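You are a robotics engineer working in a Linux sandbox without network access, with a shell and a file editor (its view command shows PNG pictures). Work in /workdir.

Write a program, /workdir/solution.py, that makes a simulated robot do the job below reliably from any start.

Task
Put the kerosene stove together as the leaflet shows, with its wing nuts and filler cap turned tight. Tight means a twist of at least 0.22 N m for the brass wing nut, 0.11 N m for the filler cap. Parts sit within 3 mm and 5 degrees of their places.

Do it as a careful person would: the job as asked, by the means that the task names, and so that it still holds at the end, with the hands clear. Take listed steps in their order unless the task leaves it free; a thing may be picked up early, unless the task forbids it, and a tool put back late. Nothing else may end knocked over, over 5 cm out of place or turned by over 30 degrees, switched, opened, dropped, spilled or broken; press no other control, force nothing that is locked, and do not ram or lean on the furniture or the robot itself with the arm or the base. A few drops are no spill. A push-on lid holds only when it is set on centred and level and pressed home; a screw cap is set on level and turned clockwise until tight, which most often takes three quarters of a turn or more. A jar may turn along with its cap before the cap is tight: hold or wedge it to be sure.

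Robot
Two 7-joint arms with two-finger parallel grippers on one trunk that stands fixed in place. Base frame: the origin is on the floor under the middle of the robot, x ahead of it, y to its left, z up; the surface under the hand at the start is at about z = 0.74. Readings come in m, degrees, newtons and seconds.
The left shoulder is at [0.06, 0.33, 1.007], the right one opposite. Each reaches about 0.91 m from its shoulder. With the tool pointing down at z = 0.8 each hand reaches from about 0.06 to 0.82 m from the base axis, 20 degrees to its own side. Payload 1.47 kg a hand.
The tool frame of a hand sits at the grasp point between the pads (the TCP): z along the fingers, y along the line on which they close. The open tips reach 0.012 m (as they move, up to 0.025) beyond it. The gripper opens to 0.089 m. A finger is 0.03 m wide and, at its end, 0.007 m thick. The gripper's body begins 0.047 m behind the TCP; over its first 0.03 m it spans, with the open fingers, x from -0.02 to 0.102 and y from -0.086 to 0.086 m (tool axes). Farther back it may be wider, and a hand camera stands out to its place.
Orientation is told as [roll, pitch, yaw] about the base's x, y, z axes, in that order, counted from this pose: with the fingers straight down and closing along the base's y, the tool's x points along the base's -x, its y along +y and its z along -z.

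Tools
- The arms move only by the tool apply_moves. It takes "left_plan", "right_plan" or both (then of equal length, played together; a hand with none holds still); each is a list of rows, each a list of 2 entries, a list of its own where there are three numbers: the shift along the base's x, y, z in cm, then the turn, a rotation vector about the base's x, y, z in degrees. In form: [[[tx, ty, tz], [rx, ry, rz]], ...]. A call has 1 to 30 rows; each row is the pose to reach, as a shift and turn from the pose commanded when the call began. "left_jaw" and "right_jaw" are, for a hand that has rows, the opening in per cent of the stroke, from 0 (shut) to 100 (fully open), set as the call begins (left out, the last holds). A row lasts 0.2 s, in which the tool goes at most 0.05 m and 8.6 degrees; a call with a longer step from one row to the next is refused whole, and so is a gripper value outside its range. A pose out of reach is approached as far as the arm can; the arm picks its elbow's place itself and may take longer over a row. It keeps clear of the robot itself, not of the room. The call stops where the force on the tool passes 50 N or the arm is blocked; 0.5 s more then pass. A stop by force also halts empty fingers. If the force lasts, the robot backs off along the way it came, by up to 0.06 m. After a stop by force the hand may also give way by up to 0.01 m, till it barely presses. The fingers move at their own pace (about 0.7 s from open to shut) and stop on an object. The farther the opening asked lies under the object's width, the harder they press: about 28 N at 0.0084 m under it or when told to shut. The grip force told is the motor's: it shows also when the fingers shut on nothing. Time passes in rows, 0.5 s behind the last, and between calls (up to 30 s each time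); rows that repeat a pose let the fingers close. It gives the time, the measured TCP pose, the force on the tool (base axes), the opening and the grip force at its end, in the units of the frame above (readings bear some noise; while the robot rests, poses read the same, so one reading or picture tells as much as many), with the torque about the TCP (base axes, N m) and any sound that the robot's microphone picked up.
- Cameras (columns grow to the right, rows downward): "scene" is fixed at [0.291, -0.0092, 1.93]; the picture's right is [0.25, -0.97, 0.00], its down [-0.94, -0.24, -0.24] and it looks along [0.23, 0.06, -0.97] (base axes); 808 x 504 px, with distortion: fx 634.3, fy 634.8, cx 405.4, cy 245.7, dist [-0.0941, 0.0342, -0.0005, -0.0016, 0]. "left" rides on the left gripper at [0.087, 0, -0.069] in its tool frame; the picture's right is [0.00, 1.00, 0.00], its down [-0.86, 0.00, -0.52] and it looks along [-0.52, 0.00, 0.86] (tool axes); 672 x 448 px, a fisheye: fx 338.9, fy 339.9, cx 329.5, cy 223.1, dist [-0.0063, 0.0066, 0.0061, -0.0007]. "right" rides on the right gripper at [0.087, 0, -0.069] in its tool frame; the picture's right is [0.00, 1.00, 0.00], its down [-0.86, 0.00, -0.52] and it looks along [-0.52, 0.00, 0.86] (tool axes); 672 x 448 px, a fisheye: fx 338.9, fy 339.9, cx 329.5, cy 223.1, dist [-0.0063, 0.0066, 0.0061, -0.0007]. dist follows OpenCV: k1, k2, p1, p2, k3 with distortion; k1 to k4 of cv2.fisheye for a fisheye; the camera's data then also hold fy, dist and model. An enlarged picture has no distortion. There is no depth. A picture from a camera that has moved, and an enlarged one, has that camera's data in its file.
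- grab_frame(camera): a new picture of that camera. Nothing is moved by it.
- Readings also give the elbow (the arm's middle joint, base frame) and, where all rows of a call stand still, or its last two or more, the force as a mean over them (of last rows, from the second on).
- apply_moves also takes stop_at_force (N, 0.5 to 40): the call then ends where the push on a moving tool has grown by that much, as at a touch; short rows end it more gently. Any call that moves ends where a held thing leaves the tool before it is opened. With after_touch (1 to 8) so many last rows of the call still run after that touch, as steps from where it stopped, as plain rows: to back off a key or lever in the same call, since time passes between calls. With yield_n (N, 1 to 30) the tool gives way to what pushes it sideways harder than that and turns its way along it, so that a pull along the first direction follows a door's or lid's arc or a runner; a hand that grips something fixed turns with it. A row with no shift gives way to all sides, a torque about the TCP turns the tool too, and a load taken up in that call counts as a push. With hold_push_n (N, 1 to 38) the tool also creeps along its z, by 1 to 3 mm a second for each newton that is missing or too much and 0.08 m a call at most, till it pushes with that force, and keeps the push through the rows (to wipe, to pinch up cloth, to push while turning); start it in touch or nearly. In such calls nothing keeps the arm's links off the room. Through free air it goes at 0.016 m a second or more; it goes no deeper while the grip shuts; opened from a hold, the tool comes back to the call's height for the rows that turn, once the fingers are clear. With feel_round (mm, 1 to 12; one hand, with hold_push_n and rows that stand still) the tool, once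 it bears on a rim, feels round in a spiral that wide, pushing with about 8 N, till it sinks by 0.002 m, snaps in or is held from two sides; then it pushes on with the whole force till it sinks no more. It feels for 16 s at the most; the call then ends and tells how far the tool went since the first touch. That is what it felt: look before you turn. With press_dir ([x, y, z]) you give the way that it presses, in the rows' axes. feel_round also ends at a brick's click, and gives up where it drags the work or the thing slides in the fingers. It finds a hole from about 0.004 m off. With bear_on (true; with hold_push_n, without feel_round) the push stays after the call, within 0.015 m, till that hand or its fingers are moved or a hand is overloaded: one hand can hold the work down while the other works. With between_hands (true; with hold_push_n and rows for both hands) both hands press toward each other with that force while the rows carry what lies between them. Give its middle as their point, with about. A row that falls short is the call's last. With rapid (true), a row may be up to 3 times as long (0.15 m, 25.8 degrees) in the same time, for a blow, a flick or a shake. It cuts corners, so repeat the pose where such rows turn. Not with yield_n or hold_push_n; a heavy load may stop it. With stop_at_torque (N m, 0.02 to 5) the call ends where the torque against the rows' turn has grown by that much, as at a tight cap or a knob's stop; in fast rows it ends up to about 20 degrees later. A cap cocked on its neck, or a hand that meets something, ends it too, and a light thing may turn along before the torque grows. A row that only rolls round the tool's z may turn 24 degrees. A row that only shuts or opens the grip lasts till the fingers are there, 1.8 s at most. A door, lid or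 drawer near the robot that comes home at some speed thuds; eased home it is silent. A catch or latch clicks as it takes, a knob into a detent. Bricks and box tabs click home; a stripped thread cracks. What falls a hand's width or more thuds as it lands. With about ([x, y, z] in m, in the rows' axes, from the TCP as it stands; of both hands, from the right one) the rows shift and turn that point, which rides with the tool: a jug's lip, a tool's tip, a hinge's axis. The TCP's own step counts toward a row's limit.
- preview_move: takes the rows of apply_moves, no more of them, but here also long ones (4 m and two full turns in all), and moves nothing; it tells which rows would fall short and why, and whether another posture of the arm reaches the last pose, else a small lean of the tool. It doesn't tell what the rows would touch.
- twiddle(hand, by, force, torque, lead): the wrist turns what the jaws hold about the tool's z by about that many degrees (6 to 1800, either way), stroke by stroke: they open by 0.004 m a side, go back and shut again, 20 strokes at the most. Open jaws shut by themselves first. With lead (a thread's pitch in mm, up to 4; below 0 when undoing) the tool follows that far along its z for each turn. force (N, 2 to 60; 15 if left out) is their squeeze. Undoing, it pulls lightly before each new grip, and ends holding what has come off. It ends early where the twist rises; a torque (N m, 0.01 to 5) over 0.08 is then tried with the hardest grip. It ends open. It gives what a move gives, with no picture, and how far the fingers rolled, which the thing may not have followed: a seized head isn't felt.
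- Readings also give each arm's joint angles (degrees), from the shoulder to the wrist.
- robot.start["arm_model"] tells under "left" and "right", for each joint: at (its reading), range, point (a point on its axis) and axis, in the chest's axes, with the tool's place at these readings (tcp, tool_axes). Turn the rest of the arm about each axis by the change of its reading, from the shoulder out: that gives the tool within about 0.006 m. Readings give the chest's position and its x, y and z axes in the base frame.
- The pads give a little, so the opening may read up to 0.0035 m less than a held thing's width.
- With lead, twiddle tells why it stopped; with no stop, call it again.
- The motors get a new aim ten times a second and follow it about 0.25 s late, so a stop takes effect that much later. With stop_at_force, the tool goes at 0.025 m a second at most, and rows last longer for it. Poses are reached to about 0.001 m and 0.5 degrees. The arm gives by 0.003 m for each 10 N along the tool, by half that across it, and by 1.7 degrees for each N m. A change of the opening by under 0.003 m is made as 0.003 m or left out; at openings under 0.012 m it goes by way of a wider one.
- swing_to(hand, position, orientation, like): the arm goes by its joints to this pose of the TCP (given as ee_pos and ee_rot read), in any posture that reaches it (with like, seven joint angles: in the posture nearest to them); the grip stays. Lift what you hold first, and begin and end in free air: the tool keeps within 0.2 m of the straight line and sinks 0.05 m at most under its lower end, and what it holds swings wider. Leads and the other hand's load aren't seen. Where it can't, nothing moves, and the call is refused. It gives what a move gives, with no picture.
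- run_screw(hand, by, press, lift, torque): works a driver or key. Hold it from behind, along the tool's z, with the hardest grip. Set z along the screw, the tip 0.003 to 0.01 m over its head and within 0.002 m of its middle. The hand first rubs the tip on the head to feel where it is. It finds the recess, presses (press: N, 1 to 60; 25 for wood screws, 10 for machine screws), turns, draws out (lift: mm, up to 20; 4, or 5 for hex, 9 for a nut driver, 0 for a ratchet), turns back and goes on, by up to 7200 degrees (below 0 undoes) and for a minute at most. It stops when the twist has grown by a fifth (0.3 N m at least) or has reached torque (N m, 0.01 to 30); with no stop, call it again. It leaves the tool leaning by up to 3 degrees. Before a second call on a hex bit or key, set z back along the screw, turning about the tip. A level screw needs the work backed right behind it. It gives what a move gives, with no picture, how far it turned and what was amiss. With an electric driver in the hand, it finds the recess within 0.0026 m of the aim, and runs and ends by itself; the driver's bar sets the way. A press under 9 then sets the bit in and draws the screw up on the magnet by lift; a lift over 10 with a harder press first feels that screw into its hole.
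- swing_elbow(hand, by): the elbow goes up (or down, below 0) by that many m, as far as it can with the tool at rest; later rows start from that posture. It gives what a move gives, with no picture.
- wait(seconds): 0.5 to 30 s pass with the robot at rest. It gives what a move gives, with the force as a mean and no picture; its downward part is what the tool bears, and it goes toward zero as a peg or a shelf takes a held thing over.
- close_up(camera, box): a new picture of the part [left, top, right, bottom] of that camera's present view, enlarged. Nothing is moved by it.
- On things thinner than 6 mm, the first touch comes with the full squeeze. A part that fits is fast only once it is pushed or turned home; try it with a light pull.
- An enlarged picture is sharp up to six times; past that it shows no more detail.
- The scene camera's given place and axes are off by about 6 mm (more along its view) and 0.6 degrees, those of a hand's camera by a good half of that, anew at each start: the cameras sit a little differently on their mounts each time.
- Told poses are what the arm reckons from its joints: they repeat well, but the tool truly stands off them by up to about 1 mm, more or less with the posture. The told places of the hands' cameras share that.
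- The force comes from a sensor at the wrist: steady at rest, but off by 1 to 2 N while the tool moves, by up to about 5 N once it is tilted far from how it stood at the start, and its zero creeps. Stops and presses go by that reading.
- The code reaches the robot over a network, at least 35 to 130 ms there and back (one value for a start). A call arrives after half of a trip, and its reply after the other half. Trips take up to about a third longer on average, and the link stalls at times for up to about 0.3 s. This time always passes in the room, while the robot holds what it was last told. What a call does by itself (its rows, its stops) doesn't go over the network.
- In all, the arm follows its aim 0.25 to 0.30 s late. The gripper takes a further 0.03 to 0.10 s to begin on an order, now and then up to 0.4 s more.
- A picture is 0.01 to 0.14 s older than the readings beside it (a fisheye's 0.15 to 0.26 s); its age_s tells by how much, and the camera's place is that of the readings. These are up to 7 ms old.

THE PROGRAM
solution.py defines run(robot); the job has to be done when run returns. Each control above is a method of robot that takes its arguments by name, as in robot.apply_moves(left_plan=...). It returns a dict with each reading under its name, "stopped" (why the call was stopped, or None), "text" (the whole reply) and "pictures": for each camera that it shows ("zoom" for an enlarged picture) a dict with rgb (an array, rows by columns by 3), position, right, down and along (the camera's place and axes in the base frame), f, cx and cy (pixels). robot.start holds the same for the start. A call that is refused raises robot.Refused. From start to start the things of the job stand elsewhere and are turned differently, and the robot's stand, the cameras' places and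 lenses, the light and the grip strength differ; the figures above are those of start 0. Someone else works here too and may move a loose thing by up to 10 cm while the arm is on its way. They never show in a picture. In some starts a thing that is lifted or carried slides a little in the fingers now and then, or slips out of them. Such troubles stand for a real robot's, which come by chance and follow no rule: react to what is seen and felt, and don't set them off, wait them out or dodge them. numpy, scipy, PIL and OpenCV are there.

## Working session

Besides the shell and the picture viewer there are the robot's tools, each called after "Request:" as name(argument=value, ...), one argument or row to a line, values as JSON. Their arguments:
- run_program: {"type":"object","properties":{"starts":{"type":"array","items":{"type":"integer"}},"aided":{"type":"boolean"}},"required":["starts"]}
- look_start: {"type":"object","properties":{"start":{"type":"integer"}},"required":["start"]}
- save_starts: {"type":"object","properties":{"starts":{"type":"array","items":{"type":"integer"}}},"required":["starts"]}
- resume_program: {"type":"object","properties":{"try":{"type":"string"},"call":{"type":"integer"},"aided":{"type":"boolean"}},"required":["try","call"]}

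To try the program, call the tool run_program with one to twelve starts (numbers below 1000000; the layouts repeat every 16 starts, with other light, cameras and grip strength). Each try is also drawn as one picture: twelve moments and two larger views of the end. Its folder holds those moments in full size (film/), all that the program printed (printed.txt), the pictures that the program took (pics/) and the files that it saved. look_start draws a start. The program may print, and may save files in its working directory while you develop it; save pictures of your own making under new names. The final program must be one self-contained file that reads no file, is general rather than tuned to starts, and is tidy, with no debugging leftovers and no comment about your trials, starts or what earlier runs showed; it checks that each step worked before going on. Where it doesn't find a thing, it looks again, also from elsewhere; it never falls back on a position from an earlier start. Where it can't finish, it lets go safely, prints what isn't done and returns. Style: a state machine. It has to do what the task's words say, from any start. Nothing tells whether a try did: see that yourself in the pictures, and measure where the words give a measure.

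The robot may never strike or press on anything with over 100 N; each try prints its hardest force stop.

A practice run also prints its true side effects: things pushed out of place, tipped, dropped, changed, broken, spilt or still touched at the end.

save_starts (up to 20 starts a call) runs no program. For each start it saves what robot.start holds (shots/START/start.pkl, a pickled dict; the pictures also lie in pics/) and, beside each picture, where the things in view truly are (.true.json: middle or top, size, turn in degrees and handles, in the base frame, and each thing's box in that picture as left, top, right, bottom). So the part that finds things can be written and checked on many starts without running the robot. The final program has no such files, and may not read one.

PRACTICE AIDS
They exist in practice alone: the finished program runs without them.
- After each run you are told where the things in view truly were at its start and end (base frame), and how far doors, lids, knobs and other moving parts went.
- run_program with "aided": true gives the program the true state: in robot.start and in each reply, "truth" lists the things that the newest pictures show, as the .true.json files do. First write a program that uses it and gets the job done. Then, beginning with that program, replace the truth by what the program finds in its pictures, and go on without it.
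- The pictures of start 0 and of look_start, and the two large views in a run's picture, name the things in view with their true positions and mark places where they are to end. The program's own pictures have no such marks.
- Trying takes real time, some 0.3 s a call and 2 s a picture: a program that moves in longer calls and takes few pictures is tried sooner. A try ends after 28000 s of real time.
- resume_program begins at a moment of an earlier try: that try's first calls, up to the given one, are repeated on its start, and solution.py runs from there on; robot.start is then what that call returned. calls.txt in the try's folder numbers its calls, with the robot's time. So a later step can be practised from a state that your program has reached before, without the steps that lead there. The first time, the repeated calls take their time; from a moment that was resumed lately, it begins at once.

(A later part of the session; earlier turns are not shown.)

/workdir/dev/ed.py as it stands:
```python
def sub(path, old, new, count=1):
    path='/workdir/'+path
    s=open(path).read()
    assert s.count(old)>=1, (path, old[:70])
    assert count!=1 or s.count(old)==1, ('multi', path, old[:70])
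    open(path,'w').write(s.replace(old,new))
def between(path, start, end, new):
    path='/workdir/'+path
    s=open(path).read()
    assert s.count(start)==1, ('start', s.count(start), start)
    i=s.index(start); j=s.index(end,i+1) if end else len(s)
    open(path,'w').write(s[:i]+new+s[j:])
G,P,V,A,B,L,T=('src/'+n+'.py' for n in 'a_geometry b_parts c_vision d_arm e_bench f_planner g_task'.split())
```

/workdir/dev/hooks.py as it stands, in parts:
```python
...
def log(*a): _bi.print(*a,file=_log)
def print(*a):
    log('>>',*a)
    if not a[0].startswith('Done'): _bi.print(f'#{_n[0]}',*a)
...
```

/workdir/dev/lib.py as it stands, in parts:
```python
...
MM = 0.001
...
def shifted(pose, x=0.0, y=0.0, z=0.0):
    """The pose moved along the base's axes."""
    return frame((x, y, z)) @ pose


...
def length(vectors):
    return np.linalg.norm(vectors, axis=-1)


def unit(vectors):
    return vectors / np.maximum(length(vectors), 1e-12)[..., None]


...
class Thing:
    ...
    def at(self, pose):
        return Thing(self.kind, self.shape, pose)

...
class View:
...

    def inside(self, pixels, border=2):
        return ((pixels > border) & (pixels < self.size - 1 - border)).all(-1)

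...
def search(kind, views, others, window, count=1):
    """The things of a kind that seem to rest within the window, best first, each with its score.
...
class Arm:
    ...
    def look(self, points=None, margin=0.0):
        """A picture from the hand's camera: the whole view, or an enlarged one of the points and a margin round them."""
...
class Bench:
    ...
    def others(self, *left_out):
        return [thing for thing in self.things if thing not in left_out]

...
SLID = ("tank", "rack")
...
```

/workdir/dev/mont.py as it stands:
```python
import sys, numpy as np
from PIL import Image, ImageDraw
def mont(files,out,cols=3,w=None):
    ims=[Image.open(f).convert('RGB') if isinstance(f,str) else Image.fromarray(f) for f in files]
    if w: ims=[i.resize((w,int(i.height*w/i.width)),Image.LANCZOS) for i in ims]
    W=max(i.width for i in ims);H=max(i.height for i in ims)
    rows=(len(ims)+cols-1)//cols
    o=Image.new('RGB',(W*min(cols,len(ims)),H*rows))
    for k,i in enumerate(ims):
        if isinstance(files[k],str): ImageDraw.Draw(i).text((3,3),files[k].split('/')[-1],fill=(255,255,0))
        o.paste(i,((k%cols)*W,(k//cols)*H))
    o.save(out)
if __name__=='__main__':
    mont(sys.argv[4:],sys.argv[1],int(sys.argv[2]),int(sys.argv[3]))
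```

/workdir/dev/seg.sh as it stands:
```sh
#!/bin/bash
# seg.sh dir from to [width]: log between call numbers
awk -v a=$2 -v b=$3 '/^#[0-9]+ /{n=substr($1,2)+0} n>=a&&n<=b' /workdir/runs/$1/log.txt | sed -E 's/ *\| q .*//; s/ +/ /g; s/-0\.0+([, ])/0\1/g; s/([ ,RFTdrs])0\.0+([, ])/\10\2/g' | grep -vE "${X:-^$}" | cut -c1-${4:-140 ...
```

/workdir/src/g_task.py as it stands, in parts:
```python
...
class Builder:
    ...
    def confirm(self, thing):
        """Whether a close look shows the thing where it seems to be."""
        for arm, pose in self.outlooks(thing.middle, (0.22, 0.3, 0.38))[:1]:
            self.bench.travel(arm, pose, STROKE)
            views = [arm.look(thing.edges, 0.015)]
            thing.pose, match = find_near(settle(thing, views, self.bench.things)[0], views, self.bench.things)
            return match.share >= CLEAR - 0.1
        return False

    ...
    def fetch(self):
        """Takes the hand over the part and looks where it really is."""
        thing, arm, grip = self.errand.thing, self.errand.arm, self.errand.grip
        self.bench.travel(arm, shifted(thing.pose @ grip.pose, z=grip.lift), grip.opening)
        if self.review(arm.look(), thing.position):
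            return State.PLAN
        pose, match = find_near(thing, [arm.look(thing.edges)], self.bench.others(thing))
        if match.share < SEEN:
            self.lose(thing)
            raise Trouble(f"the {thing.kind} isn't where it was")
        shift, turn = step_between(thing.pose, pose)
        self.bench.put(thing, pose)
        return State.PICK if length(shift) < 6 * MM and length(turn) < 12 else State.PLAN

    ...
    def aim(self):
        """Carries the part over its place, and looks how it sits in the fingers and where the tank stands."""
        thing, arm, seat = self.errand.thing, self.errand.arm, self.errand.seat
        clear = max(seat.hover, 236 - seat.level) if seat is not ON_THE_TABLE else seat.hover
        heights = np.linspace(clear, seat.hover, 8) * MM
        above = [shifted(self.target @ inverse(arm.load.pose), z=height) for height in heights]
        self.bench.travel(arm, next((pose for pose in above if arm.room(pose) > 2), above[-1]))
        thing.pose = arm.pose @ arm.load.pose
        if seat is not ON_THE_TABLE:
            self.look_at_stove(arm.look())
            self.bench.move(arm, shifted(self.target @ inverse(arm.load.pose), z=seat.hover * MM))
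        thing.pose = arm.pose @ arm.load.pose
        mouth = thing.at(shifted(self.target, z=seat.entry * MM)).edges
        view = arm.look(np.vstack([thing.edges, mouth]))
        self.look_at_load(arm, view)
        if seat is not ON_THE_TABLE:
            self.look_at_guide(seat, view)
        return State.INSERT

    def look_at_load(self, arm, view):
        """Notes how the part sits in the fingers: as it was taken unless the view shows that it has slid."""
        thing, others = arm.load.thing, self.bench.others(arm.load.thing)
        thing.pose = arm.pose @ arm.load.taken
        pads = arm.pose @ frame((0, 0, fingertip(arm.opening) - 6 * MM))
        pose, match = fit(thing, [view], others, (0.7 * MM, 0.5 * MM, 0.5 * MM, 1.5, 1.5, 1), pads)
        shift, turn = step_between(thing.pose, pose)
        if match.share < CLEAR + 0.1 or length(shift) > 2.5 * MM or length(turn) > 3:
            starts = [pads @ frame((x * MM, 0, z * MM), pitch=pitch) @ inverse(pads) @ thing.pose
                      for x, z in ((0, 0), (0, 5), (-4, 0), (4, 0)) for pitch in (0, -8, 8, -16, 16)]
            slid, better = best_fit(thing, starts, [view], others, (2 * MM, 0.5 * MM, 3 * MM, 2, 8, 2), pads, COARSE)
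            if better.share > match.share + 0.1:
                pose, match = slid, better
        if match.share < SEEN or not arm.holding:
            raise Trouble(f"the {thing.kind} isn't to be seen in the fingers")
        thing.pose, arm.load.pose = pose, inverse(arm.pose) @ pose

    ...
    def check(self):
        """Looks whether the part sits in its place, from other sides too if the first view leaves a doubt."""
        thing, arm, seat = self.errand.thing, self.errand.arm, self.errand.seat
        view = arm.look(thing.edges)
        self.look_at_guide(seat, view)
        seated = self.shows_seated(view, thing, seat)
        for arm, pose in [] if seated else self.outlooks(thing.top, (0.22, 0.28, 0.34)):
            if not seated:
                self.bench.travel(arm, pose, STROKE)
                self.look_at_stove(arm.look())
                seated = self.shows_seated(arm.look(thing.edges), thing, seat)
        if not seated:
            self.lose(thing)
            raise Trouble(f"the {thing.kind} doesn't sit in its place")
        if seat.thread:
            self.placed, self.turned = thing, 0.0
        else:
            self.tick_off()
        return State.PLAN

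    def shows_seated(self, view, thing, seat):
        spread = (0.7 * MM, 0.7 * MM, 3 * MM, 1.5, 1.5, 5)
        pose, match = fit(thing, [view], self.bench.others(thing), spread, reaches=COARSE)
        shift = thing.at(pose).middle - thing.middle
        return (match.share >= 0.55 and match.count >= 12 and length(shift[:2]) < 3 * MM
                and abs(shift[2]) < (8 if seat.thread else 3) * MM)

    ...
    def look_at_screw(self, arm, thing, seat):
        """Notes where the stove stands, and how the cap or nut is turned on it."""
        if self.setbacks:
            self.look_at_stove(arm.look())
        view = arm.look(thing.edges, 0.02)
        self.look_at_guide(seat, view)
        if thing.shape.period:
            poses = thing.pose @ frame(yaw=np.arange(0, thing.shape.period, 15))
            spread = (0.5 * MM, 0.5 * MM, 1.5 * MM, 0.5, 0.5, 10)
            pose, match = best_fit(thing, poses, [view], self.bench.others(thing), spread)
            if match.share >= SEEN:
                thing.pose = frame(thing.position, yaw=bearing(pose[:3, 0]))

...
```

```bash
cd /workdir && cat > dev/pecks.py <<'EOF'
import sys,re,glob
for d in sys.argv[2:]:
    L=open(d+'/log.txt').read().splitlines(); out=[]; cur=None; ins=False; n=0
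    for l in L:
        m=re.match(r'#(\d+)',l)
        if m: n=int(m[1])
        if 'look_at_load' in l and re.search(sys.argv[1],l):
            m=re.search(r'look_at_load (\w+).*M\(([\d.]+),\d+\) d(\S+) r(\S+)',l)
            if l.strip().startswith('fit'): cur=[n,m[1][:4],float(m[2]),'',0,m[3]]
            elif float(m[2])>cur[2]+0.1: cur[3]=f' SLID{m[3]}/{m[4].split(",")[1]}'
        if l.startswith('=='):
            if ins and cur: out.append(f'{cur[0]}{cur[1][0]}:{cur[4]}{cur[3]}'+(f'({cur[5]})' if cur[4] and not cur[3] else '')); cur=None
            ins=l.startswith('== insert')
        if ins and cur and 'force on the tool' in l: cur[4]+=1
    print(d[5:],' '.join(out))
EOF
python dev/pecks.py wick runs/036_*; ls runs/036_start62/*look_at_load_wick* runs/036_start54/*look_at_load_wick*; python dev/mont.py dev/o.png 4 400 $(ls runs/036_start62/*look_at_load_wick* | head -4)
```

```text
036_start49 99w:0 117w:0 134w:0 151w:0 169w:0 186w:0
036_start50 69w:0 87w:11 SLID-3.8,-0.2,-2.2/-5.2 135w:0 152w:0 170w:0 187w:0
036_start51 117w:0 134w:1(0.5,-0.2,0.3) 151w:0 168w:0 185w:0 SLID-2.1,0.0,-3.0/-5.4 202w:0
036_start52 61w:14 SLID-6.7,0.2,-0.9/-8.1 118w:0 136w:15 SLID-4.2,0.4,-3.5/-7.6 187w:0 205w:0 223w:0 240w:0
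036_start54 83w:1 SLID-3.9,0.3,-0.5/-4.8 103w:1 SLID0.6,-0.1,-3.1/-1.7 120w:0 137w:0 154w:0 171w:2 SLID-3.8,-0.1,-3.1/-6.5
036_start55 103w:0 120w:0 137w:0 154w:0 171w:0 189w:0
036_start59 129w:0 146w:0 163w:0 180w:0 197w:0 214w:0
036_start60 59w:0 76w:0 93w:0 110w:0 128w:0 145w:0
036_start61 59w:0 SLID0.8,0.1,-2.3/-1.8 76w:0 94w:0 112w:0 129w:0 146w:0 SLID-1.8,0.5,-2.8/-4.5
036_start62 70w:14 SLID-6.0,0.2,-1.3/-10.8 126w:0 SLID-2.0,-0.2,-1.5/-2.7 143w:0 160w:8 SLID-4.0,0.2,-1.5/-4.3 198w:0 215w:0
runs/036_start54/o0084_look_at_load_wick.jpg
runs/036_start54/o0104_look_at_load_wick.jpg
runs/036_start54/o0121_look_at_load_wick.jpg
runs/036_start54/o0138_look_at_load_wick.jpg
runs/036_start54/o0155_look_at_load_wick.jpg
runs/036_start54/o0172_look_at_load_wick.jpg
runs/036_start62/o0071_look_at_load_wick.jpg
runs/036_start62/o0127_look_at_load_wick.jpg
runs/036_start62/o0144_look_at_load_wick.jpg
runs/036_start62/o0161_look_at_load_wick.jpg
runs/036_start62/o0199_look_at_load_wick.jpg
runs/036_start62/o0216_look_at_load_wick.jpg
```

View /workdir/dev/o.png

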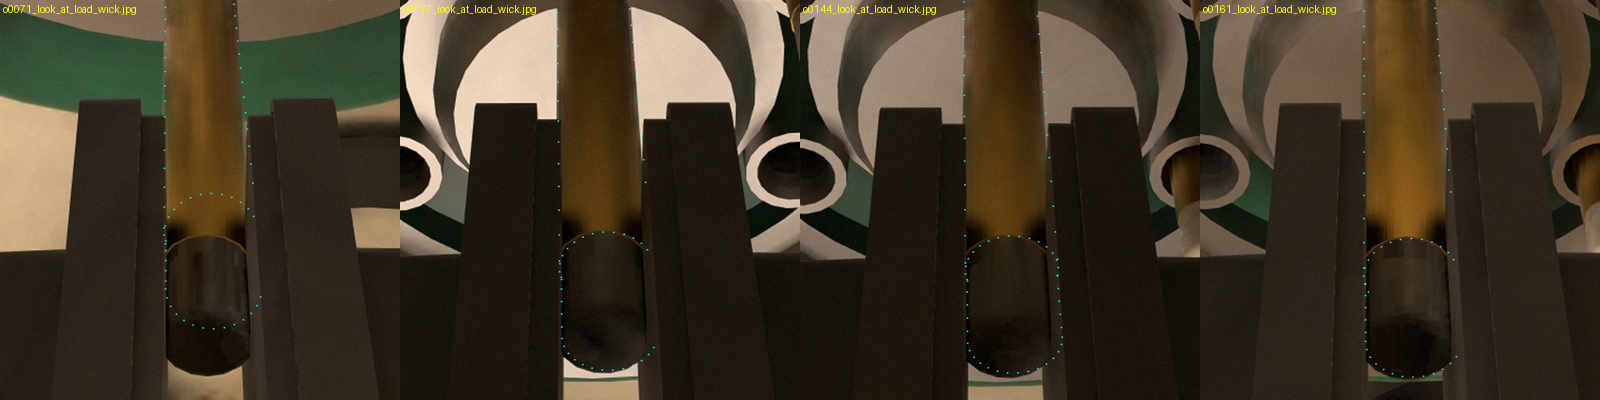

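```bash
cd /workdir && PYTHONPATH=dev python - <<'EOF'
from ed import *
# 1: zoom boxes
sub(T,"arm.look(thing.edges, 0.015)","arm.look(thing.skin, 0.015)")
sub(T,"[arm.look(thing.edges)], self.bench.others(thing))","[arm.look(thing.skin)], self.bench.others(thing))")
sub(T,"""        mouth = thing.at(shifted(self.target, z=seat.entry * MM)).edges
        view = arm.look(np.vstack([thing.edges, mouth]))""","""        mouth = thing.at(shifted(self.target, z=seat.entry * MM))
        view = arm.look(np.vstack([thing.skin, mouth.skin]))""")
sub(T,"view = arm.look(thing.edges)\n","view = arm.look(thing.skin)\n")
sub(T,"self.shows_seated(arm.look(thing.edges)","self.shows_seated(arm.look(thing.skin)")
sub(T,"arm.look(thing.edges, 0.02)","arm.look(thing.skin, 0.02)")
# 2: slid fits
sub(T,"""            if better.share > match.share + 0.1:
""","""            if better.share > match.share + 0.15 and view.apart(thing, thing.at(slid)) > MM:
""")
sub(V,"""    def inside(self, pixels, border=2):""",'''    def apart(self, one, other):
        """How far a thing in one pose lies from itself in another, across the line of sight."""
        return length(np.cross(unit(one.skin - self.eye), other.skin - one.skin)).max()

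    def inside(self, pixels, border=2):''')
EOF
grep -n "\.edges" src/g_task.py; X='look_at|shows' dev/seg.sh 036_start52 560 640 120 | grep -E ">>|search|review nut|==" | head -50; cat runs/036_start52/printed.txt
```

```text
106:                close.append(arm.look(tank.edges))
141:            views.append(arm.look(np.vstack([rack.edges, rack.edges + (0, 0, 0.04)])))
 fit review nut M(0.91,163) d0.1,0.1,0 r0,0.0,1.0 s-1.8
== pick nut real 1634
== aim nut real 1642
== insert nut real 1651
== release nut real 1659
== check nut real 1663
== plan nut real 1663
== tighten nut real 1663
#183 Setback: the wick doesn't go into its place.
#278 The nut stands elsewhere now.
#538 Setback: the nut isn't where it was.
#547 Setback: the left hand was stopped on its way (it fell short).
#664 Looking again for the nut.
#812 The stove is put together.
```

```bash
cd /workdir && dev/seg.sh 036_start52 276 279 170; dev/seg.sh 036_start52 535 549 170 | grep -v "^#5[34][0-9] t[0-9]* [lr][0-9]* .*xx"; grep -E "^#54[57] " runs/036_start52/log.txt | sed 's/.*| q/q/'; python dev/mont.py dev/o.png 2 672 runs/036_start52/o0278_review_nut.jpg runs/036_start52/o0537_review_nut.jpg
```

```text
#276 t477 l30 jaw=49.4 P308.0,-12.6,981.5 R0.1,0.2,44.8 F-0.1,0.4,-0.4 T-0.05,-0.03,0 w43.6/0
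#277 t479 l4 jaw=49.4 P308.3,-13.1,863.0 R0.1,0.2,44.9 F-0.4,0.4,-0.2 T-0.05,-0.08,0 w43.6/0
 fit review chimney M(0.83,102) d0.6,-0.8,0 r0,0,0 s-0.1
 fit review cap M(0.82,80) d0.9,-0.7,0 r0,0,0 s-0.3
 fit review nut M(0.00,0) d0,0.0,0 r0,0.0,0 s0.0
 search review nut [(0.3, '[239.5,184.3,740.0 | 0,0.0,135.2]')]
>> The nut stands elsewhere now.
== plan cap real 624
 errand cap left seat 0.9 0,-0,45 -> -0,-0,161 cpu 0
== fetch cap real 624
#279 t486 l29 P346.3,446.0,1159.1 R0.1,0.2,-158.2 F0,0.2,-0.2 T-0.03,-0.02,-0.01 w43.6/0
#535 t987 l17 P348.0,446.3,1159.9 R0.2,0,-157.8 F-0.3,0.5,0.2 T-0.06,-0.08,-0.01 w40.0/0
#536 t993 r27 jaw=29.2 P238.8,184.9,861.8 R0.1,0.3,135.0 F0.9,0.5,0 T-0.06,0.16,0 w26.0/0
 fit review rack M(0.89,260) d-0.8,-1.1,-0.1 r0,0,0 s-0.8
 fit review nut M(0.16,27) d4.0,-1.4,0 r0,0,2.7 s-0.1
 search review nut []
 fit review nut M(0.88,137) d0.1,-0.9,0 r0,0,0.4 s-1.3
 find_near fetch nut M(0.08,13) d6.0,0.1,0 r0,0,-24.1 s-0.0
>> Setback: the nut isn't where it was.
== recover nut real 1582
#539 t995 r1 jaw=40.4 P238.8,185.1,862.3 R0,0.2,135.0 F0.6,0.4,-0.1 T-0.05,0.11,0 w36.0/0
#540 t996 r4 P238.7,184.9,922.3 R-0.2,0.1,135.0 F0.9,0.4,-0.1 T-0.05,0.15,0 w36.0/0
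== seek nut real 1584
#541 t1002 r26 P346.2,-445.8,1159.9 R-0.2,0.1,157.8 F0.8,0.4,-0.1 T-0.04,0.14,-0.01 w36.0/0
#542 t1007 l17 jaw=100 P277.0,75.8,926.4 R-25.0,45.0,-120.2 F-0.6,0.5,0.4 T-0.08,-0.06,-0.09 w88.8/0
#544 t1011 l17 P347.8,446.2,1160.5 R0.1,-0.1,-158.0 F-0.3,0.2,0.2 T-0.03,-0.09,-0.01 w88.8/0
#545 t1015 l16 jaw=100 P244.8,330.4,1000.2 R25.1,45.3,140.0 F-0.3,0.4,0.4 T0.04,-0.04,-0.02 w88.8/0
#547 t1022 l30 jaw=100 P158.5,71.8,1159.6 R-24.2,43.9,-179.5 F-0.8,0.5,0.3 T-0.06,-0.05,-0.14 w88.8/0
>> Setback: the left hand was stopped on its way (it fell short).
== recover nut real 1603
#548 t1023 l1 jaw=100 P158.6,71.8,1159.6 R-24.2,44.1,-179.5 F-0.7,0.5,0.3 T-0.06,-0.05,-0.15 w88.8/0
== plan nut real 1604
 errand rack right RELAY [329.0,322.9,739.6 | 0,0,91.5] 4.0 0,-0,-88 -> 0,-0,-88 cpu 4
== fetch nut real 1608
#549 t1030 l13 P347.8,446.5,1159.8 R-0.1,0.1,-157.9 F-0.4,0.3,0.3 T-0.03,-0.09,0 w88.8/0
q 8,-82,-50,163,-0,83,-58
q 34,-36,48,116,-21,104,80
```

View /workdir/dev/o.png

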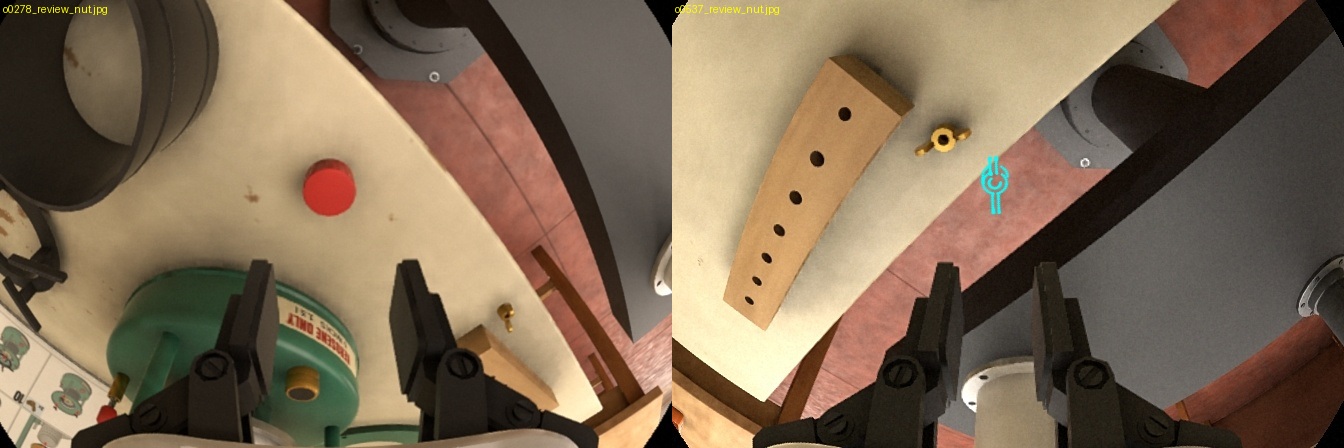

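```bash
cd /workdir && for d in runs/02[5-9]_* runs/03[0-6]_*; do [ -f $d/log.txt ] && awk -v d=${d#runs/} '/^== /{st=$2" "$3} /errand/{e=$2} /held thing left/{print d, st, e, $1,$2,$3,$4,$5,$6}' $d/log.txt; done | grep -v "plate" | cut -c1-140; grep -h "slipped\|didn't come up\|to be seen in" runs/02[5-9]_*/printed.txt runs/03[0-6]_*/printed.txt | grep -v plate | sed -E 's/#[0-9]+ //' | sort | uniq -c
```

```text
026_start0   #164 t284 l3 P495.1,247.3,968.2 R0.2,-0.2,104.6 F-0.3,0.5,-0.3
026_start0   #172 t297 l2 P495.3,246.8,968.4 R0.4,-0.1,94.8 F0.2,0.5,-0.3
027_start0 bar46   #87 t156 r6 P574.6,-57.1,852.2 R-0.1,0.0,132.9 F-0.1,0.2,-0.3
028_start0 tighten nut nut #707 t1233 l3 P540.0,82.3,967.2 R0.6,0.4,126.1 F-2.8,-0.1,0.1
031_start33 pick wide wide #319 t581 r7 P320.7,-458.6,927.5 R0.1,-0.2,-120.1 F0.6,0.2,-0.5
031_start34 slide wick tank #88 t152 l6 force=25 P628.6,77.4,876.8 R0.0,11.0,178.0
031_start34 slide wick tank >> Setback: the tank wouldn't slide
031_start34 slide wick tank #100 t168 l4 force=25 P624.2,76.0,875.9 R-0.1,10.7,178.0
031_start34 slide wick tank >> Setback: the tank wouldn't slide
031_start34 slide wick tank #114 t187 l6 force=25 P615.2,77.2,874.0 R0.1,10.6,178.2
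031_start34 slide wick tank >> Setback: the tank wouldn't slide
031_start35 pick wick tank #98 t203 l1 jaw=0 P727.5,151.9,876.0 R-0.1,9.7,165.2
031_start35 slide wick tank #107 t218 l25 force=25 P721.0,153.5,876.4 R-0.3,-10.3,30.2
031_start35 slide wick tank >> Setback: the tank wouldn't slide
031_start35 pick wick tank #118 t233 l1 jaw=0 P726.5,152.6,876.2 R-0.1,-9.8,30.1
031_start35 slide wick tank #127 t249 l25 force=25 P716.9,150.9,876.2 R0.1,10.4,165.1
031_start35 slide wick tank >> Setback: the tank wouldn't slide
031_start35 slide wick tank #141 t273 l25 force=25 P719.5,153.5,876.8 R0.1,10.7,165.3
031_start35 slide wick tank >> Setback: the tank wouldn't slide
031_start46 slide wick tank #74 t129 l8 force=25 P638.0,207.3,875.2 R-0.1,0.1,-91.4
031_start46 slide wick tank >> Setback: the tank wouldn't slide
031_start46 slide wick tank #88 t148 l8 force=25 P643.5,206.4,875.5 R0.9,0.0,-91.7
031_start46 slide wick tank >> Setback: the tank wouldn't slide
031_start46 slide wick tank #115 t187 l8 force=25 P639.4,205.4,877.5 R0.4,9.6,-91.7
031_start46 slide wick tank >> Setback: the tank wouldn't slide
031_start46 slide wick tank #129 t205 l7 force=25 P635.5,205.7,877.2 R0.8,9.5,-91.4
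031_start46 slide wick tank >> Setback: the tank wouldn't slide
032_start33 pick real  #52 t115 l7 P636.7,285.2,836.0 R-7.6,-0.2,73.7 F-0.3,-0.1,0.3
032_start33 pick real  #86 t227 l10 P633.7,279.0,933.3 R7.6,-0.1,-111.1 F0.1,-0.1,0.3
032_start33 pick real  #156 t408 l7 P628.3,271.8,847.7 R-7.8,-0.2,64.0 F-0.2,0.2,0.5
033_start33 fetch real  #85 t173 r13 P421.0,193.5,773.6 R-0.2,0.1,-38.3 F0.5,-1.1,0.4
033_start33 fetch real  #97 t198 l13 P580.4,282.5,800.3 R0.5,0.1,84.7 F-0.1,0.2,0.6
033_start33 fetch real  #108 t213 l13 P575.2,297.7,787.5 R0.9,0.1,92.0 F-0.3,0.1,0.0
034_start33 fetch real  #55 t118 l4 P630.6,286.5,771.6 R-21.7,0.2,73.7 F-0.4,0.2,0.3
034_start33 fetch real  #68 t138 l4 P645.9,290.0,767.7 R-13.5,-0.1,78.2 F-0.2,0.0,1.0
034_start33 fetch real  #83 t161 l4 P652.8,275.8,767.8 R-13.4,0.1,67.9 F-1.1,0.2,2.8
034_start33 fetch real  #99 t184 l4 P666.9,287.6,768.2 R-11.5,-0.1,79.2 F0.6,0.8,1.0
034_start33 fetch real  #114 t208 l4 P670.7,336.8,770.6 R-15.5,0.4,117.0 F-0.1,0.1,0.5
034_start36 fetch real  #52 t112 l4 P653.7,306.3,767.3 R-13.4,0.0,57.8 F-0.8,-0.5,1.7
034_start36 fetch real  #67 t136 l4 P663.6,308.7,769.5 R-13.0,-0.1,62.9 F0.2,0.0,0.3
034_start36 fetch real  #82 t159 l4 P664.3,294.0,769.1 R-12.7,0.0,53.0 F0.2,-0.1,-0.4
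034_start36 fetch real  #98 t184 l4 P681.7,302.2,767.6 R-13.5,0.0,64.8 F-0.7,-0.1,1.8
034_start36 fetch real  #112 t205 l4 P690.2,290.6,769.9 R-12.4,0.0,58.0 F0.3,-0.1,0.1
035_start33 fetch real  #53 t118 l10 P639.1,284.2,784.9 R-0.1,0.0,73.6 F-0.1,0.5,0.0
035_start33 fetch real  #67 t139 l9 rapid=True P641.5,276.7,923.1 R-1.0,0.2,73.1
035_start33 fetch real  #81 t161 l9 rapid=True P635.3,283.7,823.0 R-1.5,-0.3,73.4
035_start33 fetch real  #95 t183 l9 rapid=True P622.4,280.3,822.1 R-0.1,0.0,72.0
035_start33 fetch real  #109 t205 l9 rapid=True P614.3,274.7,916.0 R0.0,-0.3,69.1
035_start33 fetch real  #123 t226 l9 rapid=True P606.9,274.4,878.9 R-0.3,0.0,69.1
035_start33 fetch real  #164 t305 r10 P427.5,222.0,787.3 R-0.1,0.2,168.7 F0.6,-0.2,-0.1
035_start33 fetch real  #179 t336 l9 rapid=True P535.8,349.0,856.6 R-0.7,-0.1,108.9
035_start33 fetch real  #193 t357 l9 rapid=True P545.5,344.2,886.6 R-2.3,0.1,107.1
035_start33 fetch real  #206 t383 r10 P423.9,220.8,785.9 R0.6,0.1,-12.4 F0.6,0.0,-0.4
035_start33 fetch real  #220 t404 r9 rapid=True P428.5,226.7,929.1 R2.6,-0.5,-12.8
035_start33 fetch real  #235 t435 l9 rapid=True P532.4,352.2,786.4 R-0.5,0.1,107.4
035_start33 fetch real  #248 t454 l9 rapid=True P527.3,358.3,804.1 R-1.3,-0.1,112.0
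035_start33 fetch real  #259 t467 l10 P527.0,355.2,785.6 R0.5,-0.1,112.1 F-0.4,0.0,0.3
035_start40 fetch real  #106 t207 l10 P694.9,323.1,784.4 R0.1,0.3,60.5 F0.1,-0.6,-0.4
035_start40 fetch real  #204 t383 l9 rapid=True P705.0,349.3,823.5 R-0.3,0.4,80.2
035_start40 fetch real  #218 t410 l9 rapid=True P587.5,389.4,821.7 R1.9,0.9,-117.1
035_start40 fetch real  #232 t432 l9 rapid=True P593.4,383.2,862.9 R2.0,1.1,-117.1
035_start40 fetch real  #260 t482 l9 rapid=True P583.4,378.1,822.3 R-0.4,-0.6,-117.8
036_start51 slide wick tank #99 t209 l25 force=25 P515.4,159.4,828.6 R0.0,0.3,150.0
036_start51 slide wick tank >> Setback: the tank wouldn't slide
036_start52 tighten nut nut #787 t1513 l3 P444.9,-30.0,968.0 R-0.2,0.1,60.8 F-0.2,0.6,0.8
036_start59 slide wick tank #111 t242 l23 force=25 P524.0,178.7,828.1 R-0.1,-0.1,151.2
036_start59 slide wick tank >> Setback: the tank wouldn't slide
036_start61 pick narrow narrow #254 t461 r7 P609.7,-354.4,880.0 R0.0,0.2,-179.7 F-1.0,-0.1,-0.6
036_start61 tighten nut nut #503 t931 l3 P670.1,51.5,967.1 R0.2,-0.3,148.3 F-0.3,-0.1,0.4
036_start61 tighten nut nut #702 t1324 l3 P527.0,-33.0,967.7 R0.2,0.1,-151.3 F0.1,0.1,0.7
036_start62 tighten nut nut #721 t1331 l3 P571.4,130.2,967.8 R0.1,0.1,-152.9 F-0.9,-0.2,-0.3
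036_start62 tighten nut nut #729 t1342 l3 P571.8,130.6,967.5 R0.1,0.0,-165.6 F-1.1,-0.1,-0.2
      1 Setback: the narrow sleeve didn't come up with the hand.
      1 Setback: the nut didn't come up with the hand.
      1 Setback: the wide sleeve didn't come up with the hand.
```

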